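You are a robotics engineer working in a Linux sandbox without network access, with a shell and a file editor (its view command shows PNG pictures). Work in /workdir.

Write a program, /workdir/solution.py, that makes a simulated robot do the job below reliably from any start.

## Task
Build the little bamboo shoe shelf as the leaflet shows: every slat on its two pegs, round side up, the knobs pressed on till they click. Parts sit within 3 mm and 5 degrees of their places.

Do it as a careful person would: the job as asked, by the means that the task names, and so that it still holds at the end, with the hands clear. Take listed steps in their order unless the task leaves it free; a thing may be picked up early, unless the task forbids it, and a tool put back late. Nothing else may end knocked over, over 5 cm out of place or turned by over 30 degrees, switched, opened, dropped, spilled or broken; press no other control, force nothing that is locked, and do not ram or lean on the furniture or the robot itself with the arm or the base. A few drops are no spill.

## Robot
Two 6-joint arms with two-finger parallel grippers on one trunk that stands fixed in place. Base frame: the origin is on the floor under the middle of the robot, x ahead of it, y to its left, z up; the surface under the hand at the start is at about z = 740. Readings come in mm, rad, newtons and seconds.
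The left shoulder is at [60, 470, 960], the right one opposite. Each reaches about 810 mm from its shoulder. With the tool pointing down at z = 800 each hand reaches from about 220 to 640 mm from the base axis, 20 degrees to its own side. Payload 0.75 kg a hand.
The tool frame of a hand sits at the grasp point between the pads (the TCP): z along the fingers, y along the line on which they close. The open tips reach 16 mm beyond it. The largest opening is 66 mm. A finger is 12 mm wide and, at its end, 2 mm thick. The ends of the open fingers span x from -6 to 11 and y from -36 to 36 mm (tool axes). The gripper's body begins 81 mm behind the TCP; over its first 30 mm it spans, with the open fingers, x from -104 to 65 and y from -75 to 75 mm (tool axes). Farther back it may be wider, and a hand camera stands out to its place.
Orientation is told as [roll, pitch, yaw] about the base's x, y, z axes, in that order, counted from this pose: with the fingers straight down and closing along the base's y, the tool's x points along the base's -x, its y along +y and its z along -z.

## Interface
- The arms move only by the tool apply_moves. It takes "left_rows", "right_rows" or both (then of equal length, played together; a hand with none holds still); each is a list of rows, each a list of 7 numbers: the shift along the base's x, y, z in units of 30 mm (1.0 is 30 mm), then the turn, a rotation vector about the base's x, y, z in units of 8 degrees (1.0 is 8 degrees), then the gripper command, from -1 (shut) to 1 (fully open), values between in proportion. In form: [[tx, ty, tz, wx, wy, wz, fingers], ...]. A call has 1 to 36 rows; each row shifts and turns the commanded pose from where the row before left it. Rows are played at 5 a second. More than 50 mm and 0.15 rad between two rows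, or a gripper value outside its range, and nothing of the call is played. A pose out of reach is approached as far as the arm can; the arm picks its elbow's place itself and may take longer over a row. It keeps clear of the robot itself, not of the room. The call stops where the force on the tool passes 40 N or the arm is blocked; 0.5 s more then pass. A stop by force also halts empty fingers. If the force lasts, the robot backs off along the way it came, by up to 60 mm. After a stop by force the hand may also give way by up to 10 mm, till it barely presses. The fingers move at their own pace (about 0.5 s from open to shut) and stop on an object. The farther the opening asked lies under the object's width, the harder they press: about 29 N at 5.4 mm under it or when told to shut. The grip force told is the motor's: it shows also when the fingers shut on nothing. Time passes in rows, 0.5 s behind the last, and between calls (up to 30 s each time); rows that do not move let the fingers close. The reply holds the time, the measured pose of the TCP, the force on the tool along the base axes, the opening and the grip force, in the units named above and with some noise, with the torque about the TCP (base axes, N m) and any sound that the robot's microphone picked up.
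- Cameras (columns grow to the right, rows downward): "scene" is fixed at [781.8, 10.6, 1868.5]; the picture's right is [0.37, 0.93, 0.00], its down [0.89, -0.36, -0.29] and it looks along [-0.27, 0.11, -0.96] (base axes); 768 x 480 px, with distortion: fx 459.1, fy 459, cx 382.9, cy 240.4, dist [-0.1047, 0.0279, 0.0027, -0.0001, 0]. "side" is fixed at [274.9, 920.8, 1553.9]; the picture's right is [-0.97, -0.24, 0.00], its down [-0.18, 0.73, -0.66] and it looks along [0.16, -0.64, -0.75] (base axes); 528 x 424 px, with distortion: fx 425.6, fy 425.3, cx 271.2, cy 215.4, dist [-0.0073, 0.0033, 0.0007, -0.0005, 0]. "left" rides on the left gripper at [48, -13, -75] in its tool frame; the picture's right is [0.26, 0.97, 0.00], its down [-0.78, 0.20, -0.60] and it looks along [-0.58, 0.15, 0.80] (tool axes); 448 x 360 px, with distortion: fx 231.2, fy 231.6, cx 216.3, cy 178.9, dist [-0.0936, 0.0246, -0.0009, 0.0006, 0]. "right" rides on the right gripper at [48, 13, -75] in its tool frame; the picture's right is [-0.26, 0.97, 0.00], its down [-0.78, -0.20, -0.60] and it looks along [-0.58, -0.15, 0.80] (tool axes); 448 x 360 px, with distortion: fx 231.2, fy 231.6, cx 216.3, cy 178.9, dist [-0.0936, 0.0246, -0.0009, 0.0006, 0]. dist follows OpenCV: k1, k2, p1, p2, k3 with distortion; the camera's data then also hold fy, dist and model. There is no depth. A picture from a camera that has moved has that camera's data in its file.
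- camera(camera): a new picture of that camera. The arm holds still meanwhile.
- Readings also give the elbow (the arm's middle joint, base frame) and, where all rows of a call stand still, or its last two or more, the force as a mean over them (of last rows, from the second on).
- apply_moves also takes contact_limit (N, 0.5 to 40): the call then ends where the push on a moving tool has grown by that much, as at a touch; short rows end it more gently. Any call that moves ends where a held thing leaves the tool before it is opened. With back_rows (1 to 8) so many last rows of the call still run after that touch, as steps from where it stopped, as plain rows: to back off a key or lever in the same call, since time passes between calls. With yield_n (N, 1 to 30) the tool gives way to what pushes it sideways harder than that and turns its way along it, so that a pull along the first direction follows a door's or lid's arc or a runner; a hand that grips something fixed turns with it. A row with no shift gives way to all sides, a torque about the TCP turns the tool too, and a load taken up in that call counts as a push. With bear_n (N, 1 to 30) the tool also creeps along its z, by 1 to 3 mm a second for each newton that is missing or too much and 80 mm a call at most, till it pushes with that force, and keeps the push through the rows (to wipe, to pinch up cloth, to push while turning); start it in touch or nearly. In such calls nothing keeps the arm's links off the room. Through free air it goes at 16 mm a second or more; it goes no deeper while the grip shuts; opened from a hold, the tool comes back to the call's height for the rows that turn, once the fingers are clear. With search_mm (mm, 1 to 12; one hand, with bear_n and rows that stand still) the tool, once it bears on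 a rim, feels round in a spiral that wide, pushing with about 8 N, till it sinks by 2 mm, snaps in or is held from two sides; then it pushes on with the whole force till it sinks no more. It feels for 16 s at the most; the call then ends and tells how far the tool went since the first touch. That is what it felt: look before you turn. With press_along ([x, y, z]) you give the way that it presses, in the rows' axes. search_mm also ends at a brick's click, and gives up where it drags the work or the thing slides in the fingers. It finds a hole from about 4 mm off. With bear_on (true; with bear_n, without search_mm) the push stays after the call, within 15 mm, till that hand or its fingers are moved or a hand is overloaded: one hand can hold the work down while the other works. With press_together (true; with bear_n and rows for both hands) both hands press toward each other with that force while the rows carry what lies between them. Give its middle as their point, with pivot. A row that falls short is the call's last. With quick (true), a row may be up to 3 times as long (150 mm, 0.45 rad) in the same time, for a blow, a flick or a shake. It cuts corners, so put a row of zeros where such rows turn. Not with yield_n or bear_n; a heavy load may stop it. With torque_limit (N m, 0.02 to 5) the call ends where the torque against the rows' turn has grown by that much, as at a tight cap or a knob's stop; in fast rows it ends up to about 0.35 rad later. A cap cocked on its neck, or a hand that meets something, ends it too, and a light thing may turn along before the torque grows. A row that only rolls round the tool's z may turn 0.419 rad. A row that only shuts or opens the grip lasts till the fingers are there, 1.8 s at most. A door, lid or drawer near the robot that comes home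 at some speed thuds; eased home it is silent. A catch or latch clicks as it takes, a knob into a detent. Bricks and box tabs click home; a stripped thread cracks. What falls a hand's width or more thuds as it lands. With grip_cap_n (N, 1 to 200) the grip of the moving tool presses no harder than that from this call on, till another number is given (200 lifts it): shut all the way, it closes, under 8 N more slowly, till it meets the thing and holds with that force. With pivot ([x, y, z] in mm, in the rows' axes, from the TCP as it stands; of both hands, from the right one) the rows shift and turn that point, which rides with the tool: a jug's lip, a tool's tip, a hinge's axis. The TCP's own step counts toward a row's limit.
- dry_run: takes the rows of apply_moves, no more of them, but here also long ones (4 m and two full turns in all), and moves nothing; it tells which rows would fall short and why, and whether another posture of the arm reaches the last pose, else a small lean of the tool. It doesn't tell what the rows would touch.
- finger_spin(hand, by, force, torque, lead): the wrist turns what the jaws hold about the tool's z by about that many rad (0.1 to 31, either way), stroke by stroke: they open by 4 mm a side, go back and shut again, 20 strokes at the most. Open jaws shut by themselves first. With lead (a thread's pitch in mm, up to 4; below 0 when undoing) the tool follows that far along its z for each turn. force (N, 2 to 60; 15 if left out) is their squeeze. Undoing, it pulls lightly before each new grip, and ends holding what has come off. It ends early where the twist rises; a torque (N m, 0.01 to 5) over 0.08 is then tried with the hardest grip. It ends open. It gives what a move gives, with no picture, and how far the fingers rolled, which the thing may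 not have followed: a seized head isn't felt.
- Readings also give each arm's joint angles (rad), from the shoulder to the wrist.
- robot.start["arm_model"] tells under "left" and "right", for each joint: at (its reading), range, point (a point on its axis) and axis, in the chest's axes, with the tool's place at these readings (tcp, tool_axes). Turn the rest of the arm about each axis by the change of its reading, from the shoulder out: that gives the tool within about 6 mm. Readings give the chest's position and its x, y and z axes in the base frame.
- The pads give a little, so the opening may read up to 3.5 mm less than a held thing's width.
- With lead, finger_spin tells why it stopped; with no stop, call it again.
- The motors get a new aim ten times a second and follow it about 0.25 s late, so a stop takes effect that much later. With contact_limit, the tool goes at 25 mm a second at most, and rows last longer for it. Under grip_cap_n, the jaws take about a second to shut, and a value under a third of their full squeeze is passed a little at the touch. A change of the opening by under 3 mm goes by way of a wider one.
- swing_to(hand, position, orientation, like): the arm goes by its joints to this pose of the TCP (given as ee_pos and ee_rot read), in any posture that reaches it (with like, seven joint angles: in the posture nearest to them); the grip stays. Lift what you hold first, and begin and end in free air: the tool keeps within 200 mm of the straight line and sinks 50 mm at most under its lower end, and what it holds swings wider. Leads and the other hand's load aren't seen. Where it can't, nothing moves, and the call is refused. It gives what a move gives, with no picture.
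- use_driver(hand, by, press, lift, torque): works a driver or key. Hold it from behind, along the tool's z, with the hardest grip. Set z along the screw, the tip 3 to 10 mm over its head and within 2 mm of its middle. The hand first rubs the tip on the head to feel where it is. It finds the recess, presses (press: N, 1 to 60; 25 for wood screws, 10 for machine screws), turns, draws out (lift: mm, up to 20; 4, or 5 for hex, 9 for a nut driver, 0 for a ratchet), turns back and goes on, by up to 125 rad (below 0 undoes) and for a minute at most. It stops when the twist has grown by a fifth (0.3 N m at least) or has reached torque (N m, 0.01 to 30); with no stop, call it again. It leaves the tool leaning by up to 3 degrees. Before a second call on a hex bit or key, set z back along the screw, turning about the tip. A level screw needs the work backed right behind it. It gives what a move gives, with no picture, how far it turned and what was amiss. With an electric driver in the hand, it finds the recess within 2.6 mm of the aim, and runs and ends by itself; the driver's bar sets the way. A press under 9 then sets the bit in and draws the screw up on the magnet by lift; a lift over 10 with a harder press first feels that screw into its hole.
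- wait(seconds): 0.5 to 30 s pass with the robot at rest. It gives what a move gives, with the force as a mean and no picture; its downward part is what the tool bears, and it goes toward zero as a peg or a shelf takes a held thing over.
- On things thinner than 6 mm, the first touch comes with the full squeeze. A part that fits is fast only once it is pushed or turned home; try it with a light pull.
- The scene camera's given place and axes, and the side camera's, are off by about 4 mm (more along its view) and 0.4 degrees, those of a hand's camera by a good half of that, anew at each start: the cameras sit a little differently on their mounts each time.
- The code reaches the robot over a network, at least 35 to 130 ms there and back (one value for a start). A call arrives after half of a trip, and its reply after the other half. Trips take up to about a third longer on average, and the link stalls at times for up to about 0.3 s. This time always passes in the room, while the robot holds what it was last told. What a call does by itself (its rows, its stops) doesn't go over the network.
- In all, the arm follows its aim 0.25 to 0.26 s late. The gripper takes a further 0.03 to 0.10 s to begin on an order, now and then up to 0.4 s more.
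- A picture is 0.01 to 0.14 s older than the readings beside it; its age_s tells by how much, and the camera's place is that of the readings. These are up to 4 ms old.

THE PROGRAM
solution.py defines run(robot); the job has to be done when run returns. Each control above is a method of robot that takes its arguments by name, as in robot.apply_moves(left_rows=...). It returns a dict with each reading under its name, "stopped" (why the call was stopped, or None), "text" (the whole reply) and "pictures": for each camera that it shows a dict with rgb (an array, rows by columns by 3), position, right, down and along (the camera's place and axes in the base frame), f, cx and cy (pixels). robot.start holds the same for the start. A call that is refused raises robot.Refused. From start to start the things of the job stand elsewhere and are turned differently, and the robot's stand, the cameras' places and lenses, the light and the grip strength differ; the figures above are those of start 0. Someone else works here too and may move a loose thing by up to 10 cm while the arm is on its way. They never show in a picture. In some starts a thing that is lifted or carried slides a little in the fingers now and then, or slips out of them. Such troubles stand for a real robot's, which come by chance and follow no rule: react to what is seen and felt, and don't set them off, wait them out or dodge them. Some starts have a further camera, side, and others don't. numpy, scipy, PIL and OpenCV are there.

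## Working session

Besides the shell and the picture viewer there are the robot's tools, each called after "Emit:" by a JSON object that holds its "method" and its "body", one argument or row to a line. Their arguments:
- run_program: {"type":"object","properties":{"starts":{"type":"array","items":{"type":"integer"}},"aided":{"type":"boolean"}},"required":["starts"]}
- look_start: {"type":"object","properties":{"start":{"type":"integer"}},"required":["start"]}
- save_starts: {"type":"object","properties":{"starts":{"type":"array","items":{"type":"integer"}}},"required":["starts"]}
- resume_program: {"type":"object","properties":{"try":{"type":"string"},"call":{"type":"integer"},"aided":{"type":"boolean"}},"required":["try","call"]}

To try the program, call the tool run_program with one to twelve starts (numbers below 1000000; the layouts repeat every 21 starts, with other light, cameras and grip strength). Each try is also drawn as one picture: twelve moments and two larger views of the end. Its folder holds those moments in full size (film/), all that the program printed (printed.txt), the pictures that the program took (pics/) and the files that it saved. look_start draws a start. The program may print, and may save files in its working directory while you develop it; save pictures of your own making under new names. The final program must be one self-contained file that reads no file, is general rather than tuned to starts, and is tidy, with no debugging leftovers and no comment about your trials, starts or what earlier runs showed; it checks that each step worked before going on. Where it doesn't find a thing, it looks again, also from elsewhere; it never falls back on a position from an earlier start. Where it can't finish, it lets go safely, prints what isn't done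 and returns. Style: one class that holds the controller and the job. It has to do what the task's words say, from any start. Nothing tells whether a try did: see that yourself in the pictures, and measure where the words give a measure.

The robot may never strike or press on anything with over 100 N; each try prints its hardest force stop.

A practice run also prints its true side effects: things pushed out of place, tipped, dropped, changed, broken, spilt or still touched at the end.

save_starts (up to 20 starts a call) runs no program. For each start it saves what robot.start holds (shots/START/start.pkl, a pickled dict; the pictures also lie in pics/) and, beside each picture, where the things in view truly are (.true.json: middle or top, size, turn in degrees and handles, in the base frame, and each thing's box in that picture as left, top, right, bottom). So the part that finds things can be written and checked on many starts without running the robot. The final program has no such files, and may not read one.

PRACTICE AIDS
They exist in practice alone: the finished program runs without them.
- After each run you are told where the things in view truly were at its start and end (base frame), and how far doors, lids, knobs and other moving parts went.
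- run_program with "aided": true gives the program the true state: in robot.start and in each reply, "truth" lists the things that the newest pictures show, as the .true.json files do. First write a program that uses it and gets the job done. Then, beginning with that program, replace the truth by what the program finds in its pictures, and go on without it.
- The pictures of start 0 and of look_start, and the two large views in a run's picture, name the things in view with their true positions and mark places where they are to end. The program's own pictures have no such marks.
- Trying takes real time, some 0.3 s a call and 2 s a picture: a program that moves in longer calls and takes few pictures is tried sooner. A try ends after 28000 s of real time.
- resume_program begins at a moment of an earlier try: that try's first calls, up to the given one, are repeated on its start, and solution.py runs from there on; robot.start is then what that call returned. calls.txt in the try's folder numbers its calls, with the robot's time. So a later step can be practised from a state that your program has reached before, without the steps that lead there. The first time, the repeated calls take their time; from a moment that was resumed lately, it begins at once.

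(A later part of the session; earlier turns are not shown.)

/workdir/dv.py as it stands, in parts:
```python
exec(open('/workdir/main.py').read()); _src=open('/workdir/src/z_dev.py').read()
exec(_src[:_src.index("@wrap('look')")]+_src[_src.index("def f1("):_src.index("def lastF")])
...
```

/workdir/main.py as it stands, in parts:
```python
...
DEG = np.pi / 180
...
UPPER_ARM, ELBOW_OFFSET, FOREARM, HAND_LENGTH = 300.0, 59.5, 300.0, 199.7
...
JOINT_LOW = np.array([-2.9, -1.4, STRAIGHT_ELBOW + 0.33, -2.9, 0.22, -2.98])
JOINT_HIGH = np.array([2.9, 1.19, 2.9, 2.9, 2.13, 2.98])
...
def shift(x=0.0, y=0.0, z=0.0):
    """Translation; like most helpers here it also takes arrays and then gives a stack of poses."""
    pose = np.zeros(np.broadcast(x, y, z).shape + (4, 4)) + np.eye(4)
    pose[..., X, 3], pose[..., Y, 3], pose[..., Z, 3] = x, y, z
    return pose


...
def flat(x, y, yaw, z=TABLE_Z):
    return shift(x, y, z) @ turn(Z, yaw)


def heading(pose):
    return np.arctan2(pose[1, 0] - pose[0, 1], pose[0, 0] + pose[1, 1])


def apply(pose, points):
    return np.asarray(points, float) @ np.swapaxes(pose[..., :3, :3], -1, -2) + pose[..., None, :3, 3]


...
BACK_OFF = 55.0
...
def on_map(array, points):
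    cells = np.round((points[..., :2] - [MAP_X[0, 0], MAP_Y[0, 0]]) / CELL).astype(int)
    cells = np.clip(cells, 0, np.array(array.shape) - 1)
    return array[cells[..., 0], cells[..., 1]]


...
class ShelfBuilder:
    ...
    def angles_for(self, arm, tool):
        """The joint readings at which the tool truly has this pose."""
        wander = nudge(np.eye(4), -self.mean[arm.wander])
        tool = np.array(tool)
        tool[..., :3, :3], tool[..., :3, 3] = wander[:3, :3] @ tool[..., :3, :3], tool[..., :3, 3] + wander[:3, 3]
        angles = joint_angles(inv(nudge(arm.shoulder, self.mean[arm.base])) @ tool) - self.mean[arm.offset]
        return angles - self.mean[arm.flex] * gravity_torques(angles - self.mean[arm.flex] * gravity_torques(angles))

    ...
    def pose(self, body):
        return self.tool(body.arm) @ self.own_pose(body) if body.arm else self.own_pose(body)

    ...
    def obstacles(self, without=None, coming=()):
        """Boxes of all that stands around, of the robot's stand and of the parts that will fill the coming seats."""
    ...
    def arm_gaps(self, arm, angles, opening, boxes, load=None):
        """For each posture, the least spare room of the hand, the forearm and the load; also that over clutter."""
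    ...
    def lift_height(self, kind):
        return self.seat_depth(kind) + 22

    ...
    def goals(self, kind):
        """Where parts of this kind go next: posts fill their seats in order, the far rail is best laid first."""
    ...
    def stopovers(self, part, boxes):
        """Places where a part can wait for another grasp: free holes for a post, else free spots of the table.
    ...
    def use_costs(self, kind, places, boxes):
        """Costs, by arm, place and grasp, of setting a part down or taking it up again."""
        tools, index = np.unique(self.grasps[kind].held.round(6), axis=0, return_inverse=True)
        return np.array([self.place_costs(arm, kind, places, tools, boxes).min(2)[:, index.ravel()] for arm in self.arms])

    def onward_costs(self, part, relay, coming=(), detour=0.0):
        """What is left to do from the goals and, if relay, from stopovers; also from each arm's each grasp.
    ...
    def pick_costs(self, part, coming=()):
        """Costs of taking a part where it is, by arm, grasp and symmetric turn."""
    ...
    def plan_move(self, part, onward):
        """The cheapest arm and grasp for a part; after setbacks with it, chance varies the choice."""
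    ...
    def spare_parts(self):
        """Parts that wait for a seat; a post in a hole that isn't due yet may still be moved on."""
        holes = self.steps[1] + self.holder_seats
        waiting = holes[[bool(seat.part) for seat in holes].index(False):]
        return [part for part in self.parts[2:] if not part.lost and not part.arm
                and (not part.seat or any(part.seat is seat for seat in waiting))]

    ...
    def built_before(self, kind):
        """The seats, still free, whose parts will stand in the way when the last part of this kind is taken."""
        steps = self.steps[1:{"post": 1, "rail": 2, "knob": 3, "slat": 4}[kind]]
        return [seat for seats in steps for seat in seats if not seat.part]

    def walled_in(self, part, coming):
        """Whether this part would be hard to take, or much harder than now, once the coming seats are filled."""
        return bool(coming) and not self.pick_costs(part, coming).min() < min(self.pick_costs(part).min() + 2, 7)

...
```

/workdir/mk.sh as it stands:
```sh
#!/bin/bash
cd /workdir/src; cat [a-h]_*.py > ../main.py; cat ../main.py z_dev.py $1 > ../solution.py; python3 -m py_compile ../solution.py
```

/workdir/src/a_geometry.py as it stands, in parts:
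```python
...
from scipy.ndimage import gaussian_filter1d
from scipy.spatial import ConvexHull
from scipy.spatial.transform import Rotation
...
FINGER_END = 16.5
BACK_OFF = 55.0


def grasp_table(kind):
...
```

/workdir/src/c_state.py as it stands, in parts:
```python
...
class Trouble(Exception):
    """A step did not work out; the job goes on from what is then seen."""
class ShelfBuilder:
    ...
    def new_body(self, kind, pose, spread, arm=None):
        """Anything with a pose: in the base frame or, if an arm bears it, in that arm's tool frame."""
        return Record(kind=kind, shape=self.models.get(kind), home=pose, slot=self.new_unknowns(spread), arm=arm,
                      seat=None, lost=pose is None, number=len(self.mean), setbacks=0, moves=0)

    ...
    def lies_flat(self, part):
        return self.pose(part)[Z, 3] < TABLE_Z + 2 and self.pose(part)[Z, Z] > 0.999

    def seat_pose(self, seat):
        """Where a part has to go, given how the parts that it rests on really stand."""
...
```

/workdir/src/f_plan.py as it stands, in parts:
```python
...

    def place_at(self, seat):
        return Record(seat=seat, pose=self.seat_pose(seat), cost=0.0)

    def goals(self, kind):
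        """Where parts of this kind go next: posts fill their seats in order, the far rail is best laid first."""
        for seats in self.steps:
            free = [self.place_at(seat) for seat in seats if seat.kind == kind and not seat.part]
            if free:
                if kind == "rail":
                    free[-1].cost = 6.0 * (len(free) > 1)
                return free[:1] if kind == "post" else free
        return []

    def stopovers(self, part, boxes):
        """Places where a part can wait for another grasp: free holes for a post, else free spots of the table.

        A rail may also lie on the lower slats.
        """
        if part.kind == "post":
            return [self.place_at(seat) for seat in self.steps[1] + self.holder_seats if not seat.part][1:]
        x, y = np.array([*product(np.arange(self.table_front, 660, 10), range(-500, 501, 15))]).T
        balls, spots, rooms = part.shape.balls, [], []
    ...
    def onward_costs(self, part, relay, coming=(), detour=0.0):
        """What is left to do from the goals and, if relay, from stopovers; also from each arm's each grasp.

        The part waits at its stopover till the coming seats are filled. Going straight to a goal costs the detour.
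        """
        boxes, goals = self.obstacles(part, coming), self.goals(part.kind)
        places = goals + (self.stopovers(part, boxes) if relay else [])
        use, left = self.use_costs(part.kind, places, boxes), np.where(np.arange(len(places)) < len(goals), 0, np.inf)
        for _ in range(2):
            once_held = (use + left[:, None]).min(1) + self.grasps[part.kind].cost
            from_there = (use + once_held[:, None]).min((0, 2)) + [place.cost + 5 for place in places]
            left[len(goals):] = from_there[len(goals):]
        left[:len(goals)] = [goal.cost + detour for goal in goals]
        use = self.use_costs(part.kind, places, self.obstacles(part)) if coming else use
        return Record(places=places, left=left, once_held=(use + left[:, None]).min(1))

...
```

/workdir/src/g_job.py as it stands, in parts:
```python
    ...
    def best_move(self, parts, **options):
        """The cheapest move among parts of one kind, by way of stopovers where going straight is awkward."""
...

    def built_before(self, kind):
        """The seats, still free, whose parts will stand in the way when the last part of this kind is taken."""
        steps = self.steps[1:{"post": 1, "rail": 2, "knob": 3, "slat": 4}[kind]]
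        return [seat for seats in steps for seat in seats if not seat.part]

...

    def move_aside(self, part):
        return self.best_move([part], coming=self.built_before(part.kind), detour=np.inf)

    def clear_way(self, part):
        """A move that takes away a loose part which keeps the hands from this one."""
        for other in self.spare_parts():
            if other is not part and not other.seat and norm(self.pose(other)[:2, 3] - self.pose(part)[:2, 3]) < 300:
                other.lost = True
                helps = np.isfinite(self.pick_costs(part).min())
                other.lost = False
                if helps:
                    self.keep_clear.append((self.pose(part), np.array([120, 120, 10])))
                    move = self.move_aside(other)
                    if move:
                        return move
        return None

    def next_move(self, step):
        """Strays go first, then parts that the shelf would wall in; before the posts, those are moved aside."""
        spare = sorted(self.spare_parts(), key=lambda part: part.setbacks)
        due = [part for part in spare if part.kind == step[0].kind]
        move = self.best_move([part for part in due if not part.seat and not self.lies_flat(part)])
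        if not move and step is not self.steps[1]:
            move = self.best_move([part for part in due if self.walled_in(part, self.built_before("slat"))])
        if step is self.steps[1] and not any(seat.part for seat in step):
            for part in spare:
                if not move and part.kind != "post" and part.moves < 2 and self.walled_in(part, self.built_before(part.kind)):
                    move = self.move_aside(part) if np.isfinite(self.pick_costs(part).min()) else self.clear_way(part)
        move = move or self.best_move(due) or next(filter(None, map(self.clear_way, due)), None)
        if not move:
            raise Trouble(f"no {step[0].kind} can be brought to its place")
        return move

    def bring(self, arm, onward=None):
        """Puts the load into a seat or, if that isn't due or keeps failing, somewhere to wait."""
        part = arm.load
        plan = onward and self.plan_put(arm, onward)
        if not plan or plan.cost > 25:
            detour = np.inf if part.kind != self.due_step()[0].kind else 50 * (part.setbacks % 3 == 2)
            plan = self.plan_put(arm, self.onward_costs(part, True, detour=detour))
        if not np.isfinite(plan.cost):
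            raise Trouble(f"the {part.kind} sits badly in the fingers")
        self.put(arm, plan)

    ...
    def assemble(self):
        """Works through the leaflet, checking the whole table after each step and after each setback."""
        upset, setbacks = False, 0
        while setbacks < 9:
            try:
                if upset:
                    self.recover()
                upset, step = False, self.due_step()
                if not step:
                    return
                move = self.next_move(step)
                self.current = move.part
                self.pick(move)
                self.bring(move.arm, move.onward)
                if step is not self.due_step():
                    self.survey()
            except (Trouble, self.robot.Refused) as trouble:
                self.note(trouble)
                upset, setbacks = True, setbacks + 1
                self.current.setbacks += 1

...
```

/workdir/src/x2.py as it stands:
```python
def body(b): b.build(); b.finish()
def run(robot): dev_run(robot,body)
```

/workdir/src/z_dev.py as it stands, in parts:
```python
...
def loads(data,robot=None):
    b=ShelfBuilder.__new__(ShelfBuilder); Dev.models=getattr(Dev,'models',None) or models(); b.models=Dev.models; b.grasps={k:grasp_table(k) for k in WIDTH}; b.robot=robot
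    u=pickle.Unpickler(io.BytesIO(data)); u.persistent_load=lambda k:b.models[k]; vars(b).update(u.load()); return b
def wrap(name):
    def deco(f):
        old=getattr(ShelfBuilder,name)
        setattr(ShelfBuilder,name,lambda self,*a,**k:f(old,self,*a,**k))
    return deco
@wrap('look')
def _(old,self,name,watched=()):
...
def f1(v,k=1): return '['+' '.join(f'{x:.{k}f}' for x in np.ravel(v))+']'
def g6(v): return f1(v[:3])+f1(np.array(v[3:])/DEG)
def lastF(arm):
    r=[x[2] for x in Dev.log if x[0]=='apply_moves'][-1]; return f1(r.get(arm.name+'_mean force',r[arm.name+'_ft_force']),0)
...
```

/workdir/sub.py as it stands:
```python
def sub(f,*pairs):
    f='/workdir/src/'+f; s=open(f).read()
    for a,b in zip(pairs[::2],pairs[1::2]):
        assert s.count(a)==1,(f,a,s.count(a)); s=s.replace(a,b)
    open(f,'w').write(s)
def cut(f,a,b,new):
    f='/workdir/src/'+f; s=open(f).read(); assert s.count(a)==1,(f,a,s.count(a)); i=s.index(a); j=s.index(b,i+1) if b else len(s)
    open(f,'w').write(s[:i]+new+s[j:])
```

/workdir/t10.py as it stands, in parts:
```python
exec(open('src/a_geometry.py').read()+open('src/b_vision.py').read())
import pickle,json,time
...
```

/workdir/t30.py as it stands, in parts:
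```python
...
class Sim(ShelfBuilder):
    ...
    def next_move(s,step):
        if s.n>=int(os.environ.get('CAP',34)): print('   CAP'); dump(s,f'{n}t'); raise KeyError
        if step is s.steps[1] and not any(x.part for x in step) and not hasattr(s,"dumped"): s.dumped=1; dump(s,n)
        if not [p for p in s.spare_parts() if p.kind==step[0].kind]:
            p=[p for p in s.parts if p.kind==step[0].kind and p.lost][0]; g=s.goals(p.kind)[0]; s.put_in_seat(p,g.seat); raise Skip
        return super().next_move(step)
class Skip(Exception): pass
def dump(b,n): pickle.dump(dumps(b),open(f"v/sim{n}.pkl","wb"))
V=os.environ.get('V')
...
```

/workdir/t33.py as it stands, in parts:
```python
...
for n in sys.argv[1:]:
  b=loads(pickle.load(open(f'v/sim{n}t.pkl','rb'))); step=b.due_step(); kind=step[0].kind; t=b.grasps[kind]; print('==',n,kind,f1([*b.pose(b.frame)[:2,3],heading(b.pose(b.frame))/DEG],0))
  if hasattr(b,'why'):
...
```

```bash
cd /workdir && export OMP_NUM_THREADS=1 && cat > t48.py <<'E'
exec(open('main.py').read()); _src=open('/workdir/src/z_dev.py').read()
exec(_src[:_src.index("@wrap('look')")]+_src[_src.index("def f1("):_src.index("def lastF")])
for n in sys.argv[1:]:
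    b=loads(pickle.load(open(f'v/sim{n}t.pkl','rb')))
    print(n,'frame',f1(b.pose(b.frame)[:2,3],0),heading(b.pose(b.frame))/DEG,[sum(bool(s.part) for s in st) for st in b.steps])
    for p in b.spare_parts(): print(p.kind,f1(b.pose(p)[:2,3],0),heading(b.pose(p))/DEG,p.moves,b.pick_costs(p).min((1,2)), b.walled_in(p,b.built_before('slat')))
    p=max(b.spare_parts(),key=lambda p:p.moves)
    for relay in (0,1):
        o=b.onward_costs(p,relay); m=b.plan_move(p,o); print(relay,m.cost,o.once_held.min(1),np.sort(o.left)[:8])
    u=b.use_costs('slat',b.goals('slat'),b.obstacles(p)); print(u.min(2))
    t=b.grasps['slat']
    for a in (0,1):
        for g in np.argsort(u[a].min(0)+t.cost)[:5]:
            G=t.held[g]; print(a,f1(G[:3,3],0),round(np.arccos(-G[2,2])*np.sign(-G[2,0])/DEG),t.cost[g].round(1),u[a,:,g])
E
python3 t48.py 0 3
```

```text
0 frame [425 131] -2.6996068717112753 [5, 4, 2, 3, 0]
slat [640 -305] 45.0 10 [ inf 0.22] False
slat [400 -115] -4.885469085094964 0 [inf  0.] False
slat [461 -290] 6.433277844880076 0 [inf  0.] False
slat [349 -68] 0.01918272907947507 0 [ inf 0.37] False
slat [323 -183] -4.331815040888988 0 [inf  0.] False
knob [631 -80] -0.003995917073738858 0 [ inf 2.59] False
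0 2.669721125410334 [0.   0.55] [0. 0. 0. 0. 0.]
1 2.669721125410334 [0.   0.55] [0. 0. 0. 0. 0. 5. 5. 5.]
[[0.   0.   0.   0.   0.  ]
 [0.55  inf  inf  inf  inf]]
0 [-26 0 18] 0 0.0 [2.91 0.02 0.   0.   0.  ]
0 [-41 0 18] 0 0.1 [1.11 0.   0.   0.   0.  ]
0 [-11 0 18] 0 0.1 [ inf 0.16 0.   0.   0.  ]
0 [-30 0 19] 12 0.2 [0.04 0.   0.   0.   0.  ]
0 [-23 0 18] -12 0.2 [2.6 0.  0.  0.  0. ]
1 [-51 0 20] 33 1.7 [0.92  inf  inf  inf  inf]
1 [-36 0 20] 33 1.6 [1.16  inf  inf  inf  inf]
1 [-21 0 20] 33 1.7 [1.14  inf  inf  inf  inf]
1 [-48 0 20] 24 1.0 [1.98  inf  inf  inf  inf]
1 [-23 0 19] 40 2.5 [0.67  inf  inf  inf  inf]
3 frame [458 31] -0.11172393377207698 [5, 4, 2, 3, 0]
slat [360 288] 4.161967159862603 0 [ 0. inf] False
slat [580 -350] 0.0 10 [inf  0.] False
slat [376 -223] 4.148128948111457 0 [inf  0.] False
slat [380 -391] 5.204438049761183 0 [inf  0.] False
slat [344 237] 4.22554618696811 0 [ 0. inf] False
knob [526 -188] -0.21684599092601647 0 [inf  0.] False
0 0.2182031571156895 [0. 0.] [0. 0. 0. 0. 0.]
1 0.2182031571156895 [0. 0.] [0. 0. 0. 0. 0. 5. 5. 5.]
[[ inf 0.03 0.   0.   0.  ]
 [0.   0.   0.18  inf  inf]]
0 [-26 0 18] 0 0.0 [ inf  inf  inf 0.83 0.  ]
0 [-41 0 18] 0 0.1 [ inf  inf  inf 0.27 0.  ]
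0 [-11 0 18] 0 0.1 [ inf  inf  inf 2.37 0.03]
0 [-30 0 19] 12 0.2 [ inf  inf 1.24 0.   0.  ]
0 [-23 0 18] -12 0.2 [inf inf inf 0.8 0. ]
1 [-30 0 19] 12 0.2 [0.   3.36  inf  inf  inf]
1 [-45 0 19] 12 0.3 [0.   1.41  inf  inf  inf]
1 [-15 0 19] 12 0.3 [0.1 inf inf inf inf]
1 [-41 0 18] 0 0.1 [0.73  inf  inf  inf  inf]
1 [7 0 18] -12 0.7 [0.2 inf inf inf inf]
```

```bash
cd /workdir && export OMP_NUM_THREADS=1 && cat > t48.py <<'E'
exec(open('main.py').read()); _src=open('/workdir/src/z_dev.py').read()
exec(_src[:_src.index("@wrap('look')")]+_src[_src.index("def f1("):_src.index("def lastF")])
for n in sys.argv[1:]:
    b=loads(pickle.load(open(f'v/sim{n}t.pkl','rb')))
    p=[p for p in b.spare_parts() if p.kind=='knob'][0]
    g=b.goals('knob'); print(n,[f1(x.pose[:3,3],0) for x in g])
    u=b.use_costs('knob',g,b.obstacles(p)); print(u)
    t=b.grasps['knob']; boxes=b.obstacles(p)
    for arm in b.arms:
      for gi in range(len(t.cost)):
        tools=g[0].pose@t.spins@t.held[gi]
        wr=norm(tools[:, :3, 3] - HAND_LENGTH * tools[:, :3, 2] - arm.shoulder[:3, 3],axis=1)
        res=[]
        for stage in (shift(z=b.lift_height('knob')) @ tools, tools @ shift(z=-BACK_OFF), tools):
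            q=b.angles_for(arm,stage); sp=np.minimum(q-JOINT_LOW,JOINT_HIGH-q); room=b.arm_gaps(arm,q,33,boxes)[0]
            res.append(np.c_[sp,room/100])
        res=np.array(res); k=res.min((0,2)).argmax(); print(arm.name,gi,round(np.arccos(-t.held[gi][2,2])*np.sign(-t.held[gi][2,0])/DEG),round(wr[k]),res[:,k].min(0))
E
python3 t48.py 0 3
```

```text
0 ['[364 279 906]']
[[[ 0.  0.  0.  0.  0.  0.  0.  0.  0.  0.  0.  0.  0.]]

 [[inf inf inf inf inf inf inf inf inf inf inf inf inf]]]
left 0 -36 453 [2.03 0.79 0.93 2.46 0.37 2.23 0.04]
left 1 -24 436 [2.11 0.92 1.04 2.58 0.53 2.17 0.05]
left 2 -12 417 [2.21 1.01 1.08 2.72 0.68 2.07 0.05]
left 3 0 394 [2.35 1.1  0.98 2.9  0.82 0.9  0.06]
left 4 12 378 [2.44 1.15 0.91 2.68 0.82 1.71 0.05]
left 5 24 433 [2.12 0.94 1.06 2.58 0.53 0.62 0.04]
left 6 32 445 [2.06 0.86 0.98 2.5  0.42 0.57 0.04]
left 7 38 340 [2.7  1.15 0.75 2.1  0.79 1.1  0.04]
left 8 -42 335 [2.75 1.14 0.73 2.02 0.82 1.7  0.09]
left 9 44 335 [2.75 1.14 0.73 1.98 0.84 0.98 0.08]
left 10 48 330 [2.78 1.12 0.72 1.91 0.87 0.9  0.08]
left 11 52 327 [2.81 1.09 0.7  1.84 0.85 0.82 0.08]
left 12 56 323 [2.81 1.06 0.69 1.78 0.81 0.74 0.08]
right 0 -36 868 [ 1.86 -0.04 -0.33  2.29  0.11  1.7  -0.2 ]
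right 1 -24 855 [ 1.82 -0.01 -0.33  2.49  0.17  1.73 -0.03]
right 2 -12 841 [ 1.77  0.01 -0.33  2.7   0.23  1.75  0.17]
right 3 0 827 [ 1.72  0.02 -0.33  2.9   0.29  1.75  0.32]
right 4 12 812 [ 1.65  0.02 -0.33  2.69  0.35  1.73  0.32]
right 5 24 799 [ 1.59  0.   -0.33  2.49  0.41  1.7   0.24]
right 6 32 791 [ 1.55 -0.01 -0.33  2.35  0.45  1.68  0.16]
right 7 38 785 [ 1.52 -0.03 -0.33  2.24  0.47  1.65  0.1 ]
right 8 -42 875 [ 1.87 -0.05 -0.33  2.18  0.08  1.67 -0.28]
right 9 44 781 [ 1.49 -0.04 -0.33  2.14  0.49  1.63  0.07]
right 10 48 778 [ 1.47 -0.05 -0.33  2.07  0.51  1.61  0.03]
right 11 52 775 [ 1.46 -0.06 -0.33  2.    0.52  1.59 -0.01]
right 12 56 773 [ 1.44 -0.08 -0.33  1.93  0.53  1.57 -0.05]
3 ['[526 176 906]']
[[[0.   0.   0.   2.75 0.   0.   0.   0.   0.   0.   0.   0.   0.  ]]

 [[ inf  inf  inf  inf  inf  inf  inf  inf  inf  inf  inf  inf  inf]]]
left 0 -36 511 [2.56 0.62 0.74 2.23 0.89 1.26 0.04]
left 1 -24 530 [2.49 0.6  0.6  2.49 0.8  1.08 0.05]
left 2 -12 552 [2.41 0.53 0.41 2.71 0.63 0.94 0.05]
left 3 0 574 [2.34 0.41 0.09 2.9  0.39 0.85 0.06]
left 4 12 556 [2.4  0.52 0.37 2.71 0.62 1.87 0.05]
left 5 24 534 [2.47 0.59 0.57 2.49 0.79 1.72 0.04]
left 6 32 520 [2.52 0.61 0.67 2.33 0.87 1.58 0.04]
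left 7 38 511 [2.56 0.62 0.74 2.19 0.89 1.47 0.04]
left 8 -42 503 [2.59 0.63 0.79 2.1  0.88 1.36 0.09]
left 9 44 504 [2.59 0.63 0.79 2.06 0.88 1.36 0.08]
left 10 48 498 [2.61 0.63 0.82 1.97 0.88 1.28 0.08]
left 11 52 493 [2.63 0.62 0.86 1.88 0.89 1.2  0.08]
left 12 56 489 [2.65 0.61 0.89 1.8  0.9  1.13 0.08]
right 0 -36 886 [ 2.07 -0.04 -0.33  2.36 -0.02  1.94 -0.12]
right 1 -24 865 [ 2.04 -0.01 -0.33  2.55  0.07  2.   -0.13]
right 2 -12 841 [ 2.    0.01 -0.33  2.72  0.18  2.03 -0.11]
right 3 0 816 [ 1.96  0.02 -0.33  2.9   0.29  2.04 -0.09]
right 4 12 791 [ 1.9   0.02 -0.33  2.72  0.4   2.02  0.03]
right 5 24 766 [ 1.84  0.01 -0.33  2.54  0.51  1.97  0.13]
right 6 32 751 [ 1.8  -0.   -0.33  2.41  0.58  1.93  0.09]
right 7 38 740 [ 1.77 -0.02 -0.33  2.31  0.63  1.9   0.03]
right 8 -42 896 [ 2.09 -0.06 -0.33  2.26 -0.07  1.91 -0.08]
right 9 44 731 [ 1.74 -0.03 -0.33  2.2   0.68  1.86 -0.  ]
right 10 48 725 [ 1.73 -0.04 -0.33  2.13  0.71  1.83 -0.05]
right 11 52 719 [ 1.71 -0.05 -0.33  2.06  0.74  1.79 -0.09]
right 12 56 714 [ 1.69 -0.07 -0.33  1.99  0.76  1.75 -0.14]
```

```bash
cd /workdir && export OMP_NUM_THREADS=1 && cat > t48.py <<'E'
exec(open('main.py').read()); _src=open('/workdir/src/z_dev.py').read()
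exec(_src[:_src.index("@wrap('look')")]+_src[_src.index("def f1("):_src.index("def lastF")])
ims=[]
for n in sys.argv[1:]:
    b=loads(pickle.load(open(f'v/sim{n}t.pkl','rb')))
    p=[p for p in b.spare_parts() if p.kind=='knob'][0]
    boxes=b.obstacles(p); pl=b.stopovers(p,boxes); u=b.use_costs('knob',pl,boxes).min(2)
    print(n,'front',b.table_front)
    im=np.full((500,1100,3),255,np.uint8); P=lambda x,y:(int(550-y),int(720-x))
    xs,ys=np.meshgrid(720-np.arange(500),550-np.arange(1100),indexing='ij'); c=on_map(b.clutter,np.dstack([xs,ys,xs*0]).astype(float)); im[c<3]=200
    grid=[Record(pose=flat(x,y,0)) for x in range(260,620,15) for y in range(-150,151,15)]
    ug=b.use_costs('knob',grid,boxes).min(2)
    for q,a,r in zip(grid,*ug):
        if np.isfinite(a+r): cv2.circle(im,P(*q.pose[:2,3]),4,(255,0,255) if a+r>8 else (0,160,0),-1)
    for pose,half in boxes:
        cs=apply(pose,np.array([[1,1,0],[1,-1,0],[-1,-1,0],[-1,1,0]])*half); cv2.polylines(im,[np.array([P(*c[:2]) for c in cs])],True,(0,0,0))
    for q,a,r in zip(pl,*u): cv2.circle(im,P(*q.pose[:2,3]),8,(255*int(np.isfinite(a)),0,255*int(np.isfinite(r))),2)
    cv2.circle(im,P(*b.pose(p)[:2,3]),11,(0,200,200),-1)
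    ims.append(im)
cv2.imwrite('v/a.png',np.vstack(ims))
E
python3 t48.py 0 3
```

```text
0 front 249.95454656465705
3 front 249.9984791435166
```

View /workdir/v/a.png

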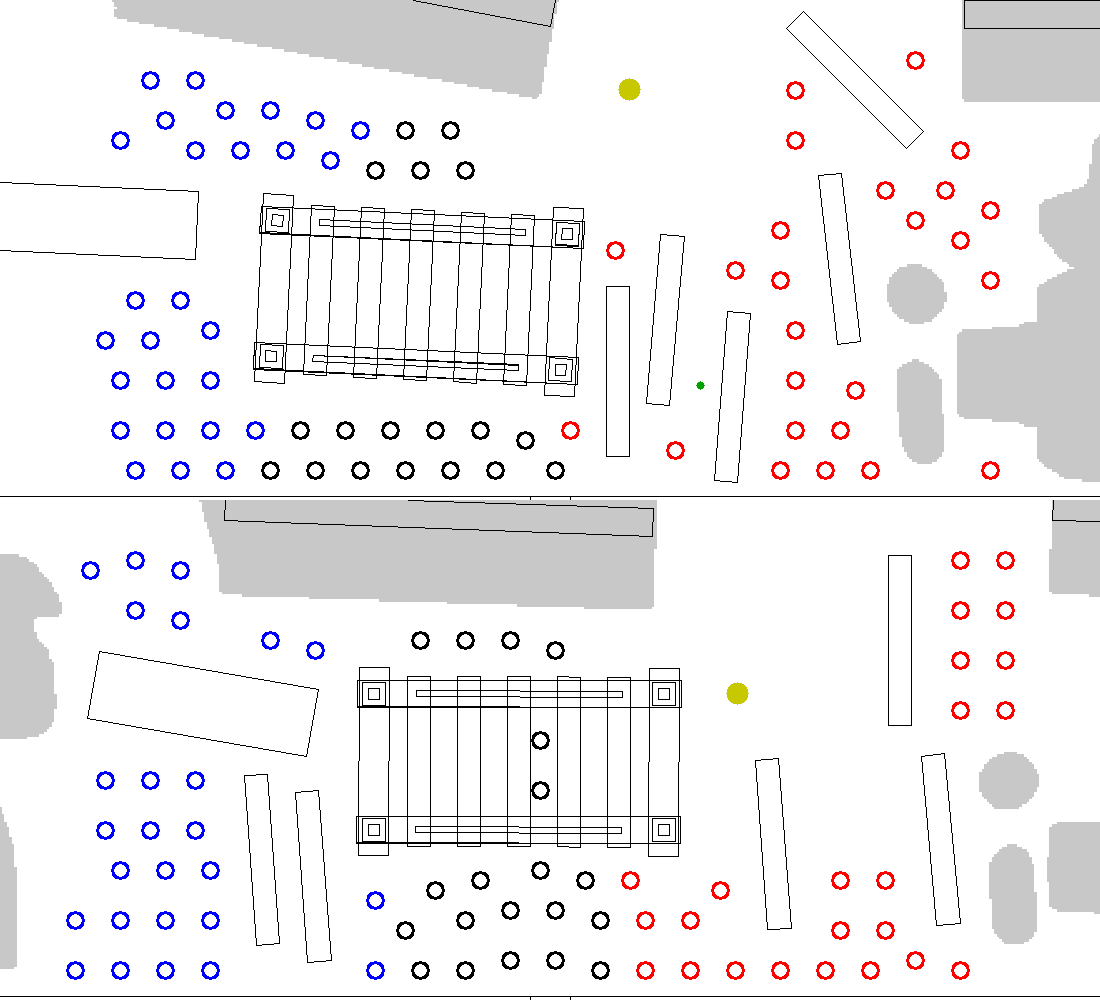

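```bash
cd /workdir && export OMP_NUM_THREADS=1 && cp -r src src_bak2 && cat > e.py <<'E'
from sub import *
sub('a_geometry.py','from scipy.spatial import ConvexHull','from scipy.optimize import linear_sum_assignment\nfrom scipy.spatial import ConvexHull',
'BACK_OFF = 55.0\n','BACK_OFF = 55.0\nRELAY_COST = 8.0\n')
sub('c_state.py','setbacks=0, moves=0)','setbacks=0, moves=0, regrets={})')
cut('f_plan.py','    def goals(self, kind):','    def stopovers(','''    def goals(self, part):
        """Where a part may go next: posts fill their seats in order, the far rail is best laid first."""
        for seats in self.steps:
            free = [self.place_at(seat, part.regrets.get(seat.name, 0.0))
                    for seat in seats if seat.kind == part.kind and not seat.part]
            if free:
                free[-1].cost += 6.0 * (part.kind == "rail" and len(free) > 1)
                return free[:1] if part.kind == "post" else free
        return []

    def built_before(self, step):
        """The seats, still free, whose parts will stand in the way when this step is due."""
        return [seat for seats in self.steps[1:step] for seat in seats if not seat.part]

    def share_out(self, parts):
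        """Matches parts of one kind to the free seats so that few need a stopover; returns those that do.

        Each part gets its regrets: how much its taking a certain seat would spoil the best match.
        """
        now, seats, columns = np.array([[min(self.pick_costs(part).min(), 30)] for part in parts]), [], []
        for step in range(len(self.steps)):
            free = [seat for seat in self.steps[step] if parts and seat.kind == parts[0].kind and not seat.part]
            if free:
                coming = self.built_before(step)
                picks = np.array([self.pick_costs(part, coming).min(2) for part in parts])
                use = self.use_costs(free[0].kind, [self.place_at(seat) for seat in free], self.obstacles(None, coming))
                walled_in = bool(coming) & (picks.min((1, 2))[:, None] >= np.minimum(now + 2, 7))
                columns.append(np.where(walled_in, np.inf, (picks[:, :, None] + use).min((1, 3)) - now))
                seats += free
        if not seats:
            return []
        costs = np.minimum(np.hstack(columns), RELAY_COST)
        match = linear_sum_assignment(costs)
        for row, part in enumerate(parts):
            rests = [np.delete(np.delete(costs, row, 0), column, 1) for column in range(len(seats))]
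            totals = costs[row] + [rest[linear_sum_assignment(rest)].sum() for rest in rests]
            part.regrets = {seat.name: 2 * (total - costs[match].sum()) for seat, total in zip(seats, totals)}
        return [parts[row] for row, column in zip(*match) if costs[row, column] == RELAY_COST]

''')
sub('f_plan.py','''    def place_at(self, seat):
        return Record(seat=seat, pose=self.seat_pose(seat), cost=0.0)''','''    def place_at(self, seat, cost=0.0):
        return Record(seat=seat, pose=self.seat_pose(seat), cost=cost)''')
cut('f_plan.py','        boxes, goals = self.obstacles(part, coming), self.goals(part.kind)','        return Record(places=places, left=left','''        boxes, goals = self.obstacles(part, coming), self.goals(part)
        places = goals + (self.stopovers(part, boxes) if relay else [])
        costs, is_goal = np.array([place.cost for place in places]), np.arange(len(places)) < len(goals)
        use, left = self.use_costs(part.kind, places, boxes), np.where(is_goal, costs, np.inf)
        for hop in range(2):
            once_held = (use + left[:, None]).min(1) + self.grasps[part.kind].cost
            from_there = (use + once_held[:, None]).min((0, 2)) + costs + 5
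            left = np.where(is_goal, costs + detour, np.minimum(left, from_there))
            if coming and not hop:
                use = self.use_costs(part.kind, places, self.obstacles(part))
''')
cut('g_job.py','    def built_before(self, kind):','    def bring(','''    def move_aside(self, part):
        """A move to a stopover from which the part can be fetched when the last of its kind is due."""
        last = max(step for step, seats in enumerate(self.steps) if seats[0].kind == part.kind)
        return self.best_move([part], coming=self.built_before(last), detour=np.inf)

    def clear_way(self, part):
        """A move that takes away a loose part which keeps the hands from this one."""
        for other in self.spare_parts() if np.isinf(self.pick_costs(part).min()) else ():
            if other is not part and not other.seat and norm(self.pose(other)[:2, 3] - self.pose(part)[:2, 3]) < 300:
                other.lost = True
                helps = np.isfinite(self.pick_costs(part).min())
                other.lost = False
                if helps:
                    self.keep_clear.append((self.pose(part), np.array([120, 120, 10])))
                    move = self.move_aside(other)
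                    if move:
                        return move
        return None

    def prepare(self, spare):
        """A move that lays a part ready which couldn't go straight to its seat once the posts stand."""
        for kind in ("slat", "knob", "rail"):
            for part in self.share_out([part for part in spare if part.kind == kind]):
                move = part.moves < 2 + part.setbacks and (self.move_aside(part) or self.clear_way(part))
                if move:
                    return move
        return None

    def next_move(self, step):
        """Strays go first, then the parts that are best used in this step."""
        spare = sorted(self.spare_parts(), key=lambda part: part.setbacks)
        due = [part for part in spare if part.kind == step[0].kind]
        if step is not self.steps[1]:
            self.share_out(due)
        move = self.best_move([part for part in due if not part.seat and not self.lies_flat(part)])
        if not move and step is self.steps[1] and not any(seat.part for seat in step):
            move = self.prepare(spare)
        if not move and step is self.steps[0]:
            move = self.best_move([part for part in due if min(goal.cost for goal in self.goals(part)) < 1])
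        move = move or self.best_move(due) or next(filter(None, map(self.clear_way, due)), None)
        if not move:
            raise Trouble(f"no {step[0].kind} can be brought to its place")
        return move

''')
sub('g_job.py','while setbacks < 9:','while setbacks < 9 and sum(part.moves for part in self.parts) < 80:')
E
python3 e.py && ./mk.sh x2.py && sed -i 's/g=s.goals(p.kind)\[0\]/g=s.goals(p)[0]/' t30.py && (timeout 560 python3 t30.py 0 2 4 > v/o1 2>&1 & timeout 560 python3 t30.py 3 5 6 > v/o2 2>&1; wait; cat v/o1 v/o2 | head -70)
```

```text
0 frame [425 131] lost []
   6 s[461 -290]R c13 t0 e1.8>T[320 -110 -30] e1.7
   7 s[320 -110]R c11 t0 e1.7>T[320 -110 -30] e1.7
   8 k[447 -230]R c5 t0 e1.6>T[380 -80 0] e1.4
   9 k[380 -80]R c5 t0 e1.4>T[380 -80 0] e1.4
   10 k[576 33]L c9 t44 e0.9>T[640 445 0] e1.1
   TROUBLE no knob can be brought to its place k[631 -80]R c3 t-36 e0.9
   moves 19 time 88 MB 160
2 frame [416 31] lost []
   6 k[495 -457]R c5 t0 e1.7>T[534 -230 0] e1.2
   7 k[534 -230]R c5 t0 e1.2>T[534 -230 0] e1.2
   8 r[549 45]L c10 t33 e0.9>T[416 31 0] e1.6
   TROUBLE no rail can be brought to its place r[416 31]L c3 t-24 e1.5
   moves 13 time 65 MB 170
4 frame [488 130] lost []
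   6 s[421 -274]R c16 t0 e1.9>T[572 -365 -60] e1.3
   7 s[502 -222]R c10 t0 e1.5>T[572 -245 -15] e1.1
   8 s[572 -365]R c10 t0 e1.3>T[472 -275 -30] e1.7
   9 s[423 -173]R c8 t0 e1.7>T[312 -215 -90] e2.0
   10 k[650 -375]R c7 t-12 e1.0>T[292 40 0] e1.1
   11 k[633 -324]R c7 t-12 e1.1>T[492 -125 0] e1.3
   12 k[492 -125]R c6 t0 e1.1>T[292 -5 0] e1.3
   13 r[638 135]L c15 t24 ln12 e0.9>T[382 460 -35] e1.8
   28 s[572 -245]R c6 t12 e1.4>T[312 -5 -90] e1.6
   moves 29 time 104 MB 170
3 frame [458 31] lost []
   6 k[494 -268]R c5 t0 e1.5>T[500 -245 0] e1.4
   7 k[500 -245]R c5 t0 e1.4>T[500 -245 0] e1.4
   8 r[583 41]L c18 t33 ln6 e0.8>T[458 31 -0] e1.4
   TROUBLE no knob can be brought to its place k[674 -261]R c4 t52 e1.3
   moves 17 time 73 MB 159
5 frame [451 91] lost []
   6 s[448 -342]R c8 t0 e2.0>T[321 -275 -45] e2.2
   7 s[373 -161]R c6 t0 e1.8>T[371 -140 -15] e1.7
   8 s[321 -275]R c6 t0 e2.2>T[301 -230 -60] e2.2
   9 s[587 -341]R c6 t0 e1.2>T[561 -245 60] e1.2
   10 s[561 -245]R c6 t0 e1.2>T[561 -245 60] e1.2
   11 k[376 -226]R c5 t0 e1.9>T[451 -110 0] e1.2
   12 k[451 -110]R c5 t0 e1.2>T[451 -110 0] e1.2
   13 k[511 -214]R c5 t0 e1.3>T[491 -185 0] e1.3
   14 k[491 -185]R c5 t0 e1.3>T[491 -185 0] e1.3
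   15 r[602 89]L c11 t33 e0.9>T[451 91 -1] e1.7
   TROUBLE no knob can be brought to its place k[617 -128]R c1 t32 e1.1
   moves 23 time 114 MB 167
6 frame [451 87] lost []
   5 s[667 -325]R c8 t33 sk32 e0.9>f[0 -50] e0.9
   6 r[314 105]L c7 t0 e1.7>T[451 87 -1] e1.1
   7 s[254 37]R c23 t40 sk44 e1.4>T[418 -170 -45] e1.5
   8 s[367 -270]R c6 t0 e2.1>T[308 -185 -45] e2.0
   9 s[328 -327]R c7 t0 e2.2>T[308 -260 -45] e2.2
   10 s[418 -170]R c6 t0 e1.6>T[398 -170 -45] e1.7
   11 k[479 -156]R c5 t0 e1.2>T[428 -125 0] e1.4
   12 k[428 -125]R c5 t0 e1.4>T[428 -125 0] e1.4
   13 k[514 -247]R c5 t0 e1.3>T[478 -155 0] e1.2
   14 k[478 -155]R c5 t0 e1.2>T[478 -155 0] e1.2
   15 r[591 86]L c16 t24 ln12 e0.9>T[598 190 -5] e0.9
   TROUBLE no knob can be brought to its place k[428 -125]R c0 t0 e1.4
   moves 23 time 106 MB 169
```

```bash
cd /workdir && export OMP_NUM_THREADS=1 && cat > e.py <<'E'
from sub import *
sub('f_plan.py','''            free = [self.place_at(seat, part.regrets.get(seat.name, 0.0))
                    for seat in seats if seat.kind == part.kind and not seat.part]
            if free:
''','''            regrets = [(seat, part.regrets.get(seat.name, 0)) for seat in seats if seat.kind == part.kind and not seat.part]
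            free = [self.place_at(seat, regret - min(regret for _, regret in regrets)) for seat, regret in regrets]
            if free:
''',
'''so that few need a stopover; returns those that do.

        Each part gets its regrets: how much its taking a certain seat would spoil the best match.''',
'''so that few need a stopover.

        Each part gets its regrets: what the other parts would cost if it took a certain seat.''')
cut('f_plan.py','        match = linear_sum_assignment(costs)','    def stopovers(','''        for (row, part), (column, seat) in product(enumerate(parts), enumerate(seats)):
            rest = np.delete(np.delete(costs, row, 0), column, 1)
            part.regrets[seat.name] = rest[linear_sum_assignment(rest)].sum()
        return [Record(part=parts[row], seat=seats[column], straight=costs[row, column] < RELAY_COST)
                for row, column in zip(*linear_sum_assignment(costs))]

''')
cut('g_job.py','        for kind in ("slat", "knob", "rail"):','        move = move or self.best_move(due)','''        for kind in ("slat", "knob", "rail"):
            for pair in self.share_out([part for part in spare if part.kind == kind]):
                if not pair.straight and pair.part.moves < 2 + pair.part.setbacks:
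                    move = self.move_aside(pair.part) or self.clear_way(pair.part)
                    if move:
                        return move
        return None

    def next_move(self, step):
        """Strays go first, then the parts that are best used in this step."""
        spare = sorted(self.spare_parts(), key=lambda part: part.setbacks)
        due = [part for part in spare if part.kind == step[0].kind]
        pairs = [] if step is self.steps[1] else self.share_out(due)
        move = self.best_move([part for part in due if not part.seat and not self.lies_flat(part)])
        if not move and step is self.steps[1] and not any(seat.part for seat in step):
            move = self.prepare(spare)
        if not move and step is self.steps[0]:
            move = self.best_move([pair.part for pair in pairs if not pair.seat.anchors])
''')
E
python3 e.py && ./mk.sh x2.py && (timeout 560 python3 t30.py 0 2 4 > v/o1 2>&1 & timeout 560 python3 t30.py 3 5 6 > v/o2 2>&1; wait; cat v/o1 v/o2 | head -70)
```

```text
0 frame [425 131] lost []
   6 s[461 -290]R c15 t0 e1.8>T[320 -110 -30] e1.7
   7 s[320 -110]R c15 t0 e1.7>T[320 -110 -30] e1.7
   8 k[447 -230]R c10 t0 e1.6>T[340 -65 0] e1.4
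   9 k[340 -65]L c5 t-12 e1.0>T[420 340 0] e2.1
   10 k[576 33]L c9 t44 e0.9>T[320 340 0] e2.1
   24 s[320 -110]R c10 t33 e1.5>f[0 -100] e1.0
   TROUBLE no slat can be brought to its place s[320 -110]R c10 t33 e1.5
   moves 24 time 79 MB 159
2 frame [416 31] lost []
   6 k[495 -457]R c12 t0 e1.7>T[304 -5 0] e1.2
   7 k[304 -5]L c5 t0 e1.2>T[404 235 0] e1.8
   8 r[549 45]L c10 t33 e0.9>T[416 31 0] e1.6
   TROUBLE no rail can be brought to its place r[416 31]L c1 t-24 e1.5
   moves 13 time 76 MB 171
4 frame [488 130] lost []
   5 s[421 -274]R c8 t0 e1.9>T[362 -95 -30] e1.5
   6 s[423 -173]R c8 t0 e1.7>T[442 -95 -30] e1.2
   8 k[650 -375]R c7 t-12 e1.0>T[292 40 0] e1.1
   9 k[633 -324]R c7 t-12 e1.1>T[292 -5 0] e1.4
   10 r[638 135]L c16 t24 ln12 e0.9>T[488 130 -3] e1.5
   moves 25 time 70 MB 172
3 frame [458 31] lost []
   6 k[494 -268]R c10 t0 e1.5>T[330 10 0] e1.1
   7 k[330 10]L c5 t0 e1.2>T[420 235 0] e1.8
   8 r[583 41]L c18 t33 ln6 e0.8>T[458 31 -0] e1.4
   moves 23 time 60 MB 159
5 frame [451 91] lost []
   6 s[448 -342]R c13 t0 e2.0>T[321 -275 -45] e2.2
   7 s[373 -161]R c13 t0 e1.8>T[331 -155 -90] e1.7
   8 s[331 -155]L c7 t24 e0.9>T[451 400 -60] e2.2
   9 k[376 -226]R c11 t0 e1.9>T[321 -110 0] e1.7
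   10 k[321 -110]L c6 t-24 e1.0>T[451 295 0] e1.9
   11 k[511 -214]R c11 t0 e1.3>T[321 -110 0] e1.7
   12 k[321 -110]L c6 t-24 e1.0>T[361 400 0] e2.3
   13 r[602 89]L c11 t33 e0.9>T[451 91 -1] e1.7
   moves 28 time 114 MB 167
6 frame [451 87] lost []
   5 s[667 -325]R c8 t33 sk32 e0.9>f[0 -50] e0.9
   6 r[314 105]L c7 t0 e1.7>T[451 87 -1] e1.1
   7 s[254 37]R c21 t40 sk44 e1.4>T[328 -155 -15] e1.3
   8 s[367 -270]R c12 t0 e2.1>T[328 -215 -15] e2.1
   9 s[328 -327]R c13 t0 e2.2>T[328 -275 -15] e2.1
   10 s[328 -155]R c13 t0 e1.9>T[328 -155 -15] e1.9
   11 k[479 -156]R c11 t0 e1.2>T[328 -110 0] e1.7
   12 k[328 -110]L c6 t-24 e1.0>T[298 250 0] e1.9
   13 k[514 -247]R c11 t0 e1.3>T[328 -110 0] e1.7
   14 k[328 -110]L c6 t-24 e1.0>T[338 295 0] e2.0
   15 r[591 86]L c16 t24 ln12 e0.9>T[598 190 -5] e0.9
   28 s[328 -275]R c8 t24 e1.8>f[0 -100] e1.0
   29 s[328 -215]R c8 t40 e1.4>f[0 -50] e1.0
   TROUBLE no slat can be brought to its place s[328 -215]R c8 t40 e1.4
   moves 29 time 106 MB 170
```

```bash
cd /workdir && export OMP_NUM_THREADS=1 && cat > e.py <<'E'
from sub import *
sub('f_plan.py','''        use, left = self.use_costs(part.kind, places, boxes), np.where(is_goal, costs, np.inf)
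''','''        wanted = is_goal & (costs < (7 if np.isinf(detour) else np.inf))
        use, left = self.use_costs(part.kind, places, boxes), np.where(wanted, costs, np.inf)
''')
E
python3 e.py && ./mk.sh x2.py && cat > t49.py <<'E'
exec(open('main.py').read()); _src=open('/workdir/src/z_dev.py').read()
exec(_src[:_src.index("@wrap('look')")]+_src[_src.index("def f1("):_src.index("def lastF")])
for n in sys.argv[1:]:
    b=loads(pickle.load(open(f'v/sim{n}.pkl','rb')))
    print(n,'frame',f1(b.pose(b.frame)[:2,3],0),heading(b.pose(b.frame))/DEG,[sum(bool(s.part) for s in st) for st in b.steps])
    for kind in ('slat','knob','rail'):
        for pr in b.share_out([p for p in b.spare_parts() if p.kind==kind]):
            p=pr.part; last=max(i for i,s in enumerate(b.steps) if s[0].kind==kind)
            print(kind,f1([*b.pose(p)[:2,3],heading(b.pose(p))/DEG],0),p.moves,'now',f1(b.pick_costs(p).min((1,2))),'later',f1(b.pick_costs(p,b.built_before(last)).min((1,2))),f1(pr.seat.name[1:],0),pr.straight,f1([g.cost for g in b.goals(p)]))
        if b.spare_parts() and [p for p in b.spare_parts() if p.kind==kind]:
            u=b.use_costs(kind,b.goals(p),b.obstacles(None,b.built_before(last)))+b.grasps[kind].cost; print('   use',[f1(x) for x in u.min(2)])
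E
python3 t49.py 2 2t;  (timeout 560 python3 t30.py 0 > v/o1 2>&1 & timeout 560 python3 t30.py 6 > v/o2 2>&1; wait; cat v/o1 v/o2 | head -70)
```

```text
2 frame [416 31] 0.09266824168212746 [5, 0, 0, 0, 0]
slat [355 -227 6] 0 now [inf 0.0] later [inf 0.0] [0 -100 166] True [0.4 0.1 0.0 0.2 0.2]
slat [351 381 6] 0 now [0.0 inf] later [0.0 inf] [0 100 166] True [7.9 7.6 6.9 0.0 0.0]
slat [552 -316 61] 0 now [inf 0.0] later [inf 0.0] [0 -50 166] True [0.4 0.1 0.0 0.2 0.2]
slat [684 -278 64] 0 now [inf 1.7] later [inf 1.7] [0 0 166] True [1.8 1.4 0.0 0.2 0.2]
slat [573 390 -91] 0 now [1.0 inf] later [0.0 inf] [0 50 166] True [7.9 7.6 6.9 0.0 0.0]
   use ['[5.2 1.2 0.3 0.0 0.0]', '[0.1 0.4 1.8 8.8 inf]']
knob [538 -174 0] 0 now [inf 0.1] later [inf 0.2] [68 -145 166] True [7.8 0.0 8.0 4.9]
knob [415 -171 0] 0 now [inf 0.0] later [inf 0.0] [-68 -145 166] True [7.8 0.0 8.0 4.9]
knob [480 -193 -0] 0 now [inf 0.0] later [inf 0.0] [-68 145 166] True [7.8 0.0 8.0 4.9]
knob [495 -457 0] 0 now [inf 0.0] later [inf 0.0] [68 145 166] False [7.8 0.0 8.0 4.9]
   use ['[3.7 0.0 1.5 0.0]', '[0.2 inf 0.0 3.1]']
rail [264 29 4] 0 now [inf inf] later [inf inf] [68 0 146] False [0.0 6.0]
rail [549 45 -2] 0 now [2.9 6.7] later [8.7 inf] [-68 0 146] False [0.0 6.0]
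   use ['[1.1 0.1]', '[2.7 0.4]']
2t frame [416 31] 0.09266824168212746 [5, 4, 1, 0, 0]
slat [355 -227 6] 0 now [inf 0.0] later [inf 0.0] [0 -100 166] True [0.4 0.1 0.0 0.2 0.2]
slat [351 381 6] 0 now [0.0 inf] later [0.0 inf] [0 100 166] True [7.9 7.6 6.9 0.0 0.0]
slat [552 -316 61] 0 now [inf 0.0] later [inf 0.0] [0 -50 166] True [0.4 0.1 0.0 0.2 0.2]
slat [684 -278 64] 0 now [inf 1.7] later [inf 1.7] [0 0 166] True [1.8 1.4 0.0 0.2 0.2]
slat [573 390 -91] 0 now [0.0 inf] later [0.0 inf] [0 50 166] True [7.9 7.6 6.9 0.0 0.0]
   use ['[5.2 1.2 0.3 0.0 0.0]', '[0.1 0.4 1.8 8.8 inf]']
knob [538 -174 0] 0 now [inf 0.2] later [inf 0.2] [68 -145 166] True [2.9 0.0 3.1 0.0]
knob [415 -171 0] 0 now [inf 0.0] later [inf 0.0] [-68 -145 166] True [2.9 0.0 3.1 0.0]
knob [480 -193 -0] 0 now [inf 0.0] later [inf 0.0] [-68 145 166] True [2.9 0.0 3.1 0.0]
knob [404 235 0] 2 now [0.0 inf] later [0.0 inf] [68 145 166] True [7.8 0.0 8.0 4.9]
   use ['[3.7 0.0 1.5 0.0]', '[0.2 inf 0.0 3.1]']
rail [264 29 4] 0 now [inf inf] later [inf inf] [-68 0 146] False [0.0]
   use ['[0.1]', '[0.4]']
0 frame [425 131] lost []
   6 s[461 -290]R c15 t0 e1.8>T[320 -110 -30] e1.7
   7 s[320 -110]R c15 t0 e1.7>T[320 -110 -30] e1.7
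   8 k[447 -230]R c10 t0 e1.6>T[340 -65 0] e1.4
   9 k[340 -65]L c5 t-12 e1.0>T[420 340 0] e2.1
   10 k[576 33]L c9 t44 e0.9>T[320 340 0] e2.1
   24 s[320 -110]R c10 t33 e1.5>f[0 -100] e1.0
   TROUBLE no slat can be brought to its place s[320 -110]R c10 t33 e1.5
   moves 24 time 100 MB 158
6 frame [451 87] lost []
   5 s[667 -325]R c8 t33 sk32 e0.9>f[0 -50] e0.9
   6 r[314 105]L c7 t0 e1.7>T[451 87 -1] e1.1
   7 s[254 37]R c21 t40 sk44 e1.4>T[328 -155 -15] e1.3
   8 s[367 -270]R c12 t0 e2.1>T[328 -215 -15] e2.1
   9 s[328 -327]R c13 t0 e2.2>T[568 -290 -90] e1.2
   10 s[328 -155]R c13 t0 e1.9>T[328 -155 -15] e1.9
   11 k[479 -156]R c11 t0 e1.2>T[328 -110 0] e1.7
   12 k[328 -110]L c6 t-24 e1.0>T[298 250 0] e1.9
   13 k[514 -247]R c11 t0 e1.3>T[328 -110 0] e1.7
   14 k[328 -110]L c6 t-24 e1.0>T[338 295 0] e2.0
   15 r[591 86]L c16 t24 ln12 e0.9>T[598 190 -5] e0.9
   28 s[568 -290]R c8 t40 e1.3>f[0 -50] e1.0
   29 s[328 -215]R c8 t24 e1.7>f[0 -100] e1.0
   TROUBLE no slat can be brought to its place s[328 -215]R c8 t24 e1.7
   moves 29 time 140 MB 158
```

```bash
cd /workdir && ls runs/016_start13; head -c 3500 runs/016_start13/printed.txt; cat src/x5.py; ls start0/pics shots/2/pics
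```

```text
calls.txt
film.png
printed.txt
probe.pkl
solution.py
right hand would fall short: row 24, 25, 26, 27, 28, 29, 30, 31, 32, 33, 34, 35, 36 (row 24: the arm would meet the robot's body; short by 4.0 mm and 0.0 rad; no clear posture reaches the last pose from here)
right hand would fall short: row 17, 18, 19, 20, 21, 22, 23, 24, 25, 26, 27, 28, 29, 30, 31, 32, 33, 34, 35, 36 (row 17: the arm would meet the robot's body; short by 3.0 mm and 0.0 rad; no clear posture reaches the last pose from here)
import re
def run(robot):
    b=ShelfBuilder(robot); arm=b.arms[1]; out=[]
    for z in (755,800,850,900,950):
        for yaw in (0,45,-45,90,135,180):
            for tilt in (0,30,-30):
                T=flat(370,-100,yaw*DEG,z)@turn(Y,np.pi-tilt*DEG); s=gap(T,arm.command)
                rows=[[*s[:3]/30,*s[3:]/(8*DEG),0]]+[[-6/30,0,0,0,0,0,0]]*35
                try: r=robot.dry_run(right_rows=np.array(rows).tolist())
                except robot.Refused as e: print(e); continue
                out.append((T,r['text']))
    pickle.dump(out,open('probe.pkl','wb')); print(out[0][1][:700]); print(out[1][1][:700])
shots/2/pics:
000_left.json
000_left.png
000_left.true.json
000_right.json
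000_right.png
000_right.true.json
000_scene.json
000_scene.png
000_scene.true.json
000_side.json
000_side.png
000_side.true.json

start0/pics:
000_left.json
000_left.png
000_right.json
000_right.png
000_scene.json
000_scene.png
000_side.json
000_side.png
```

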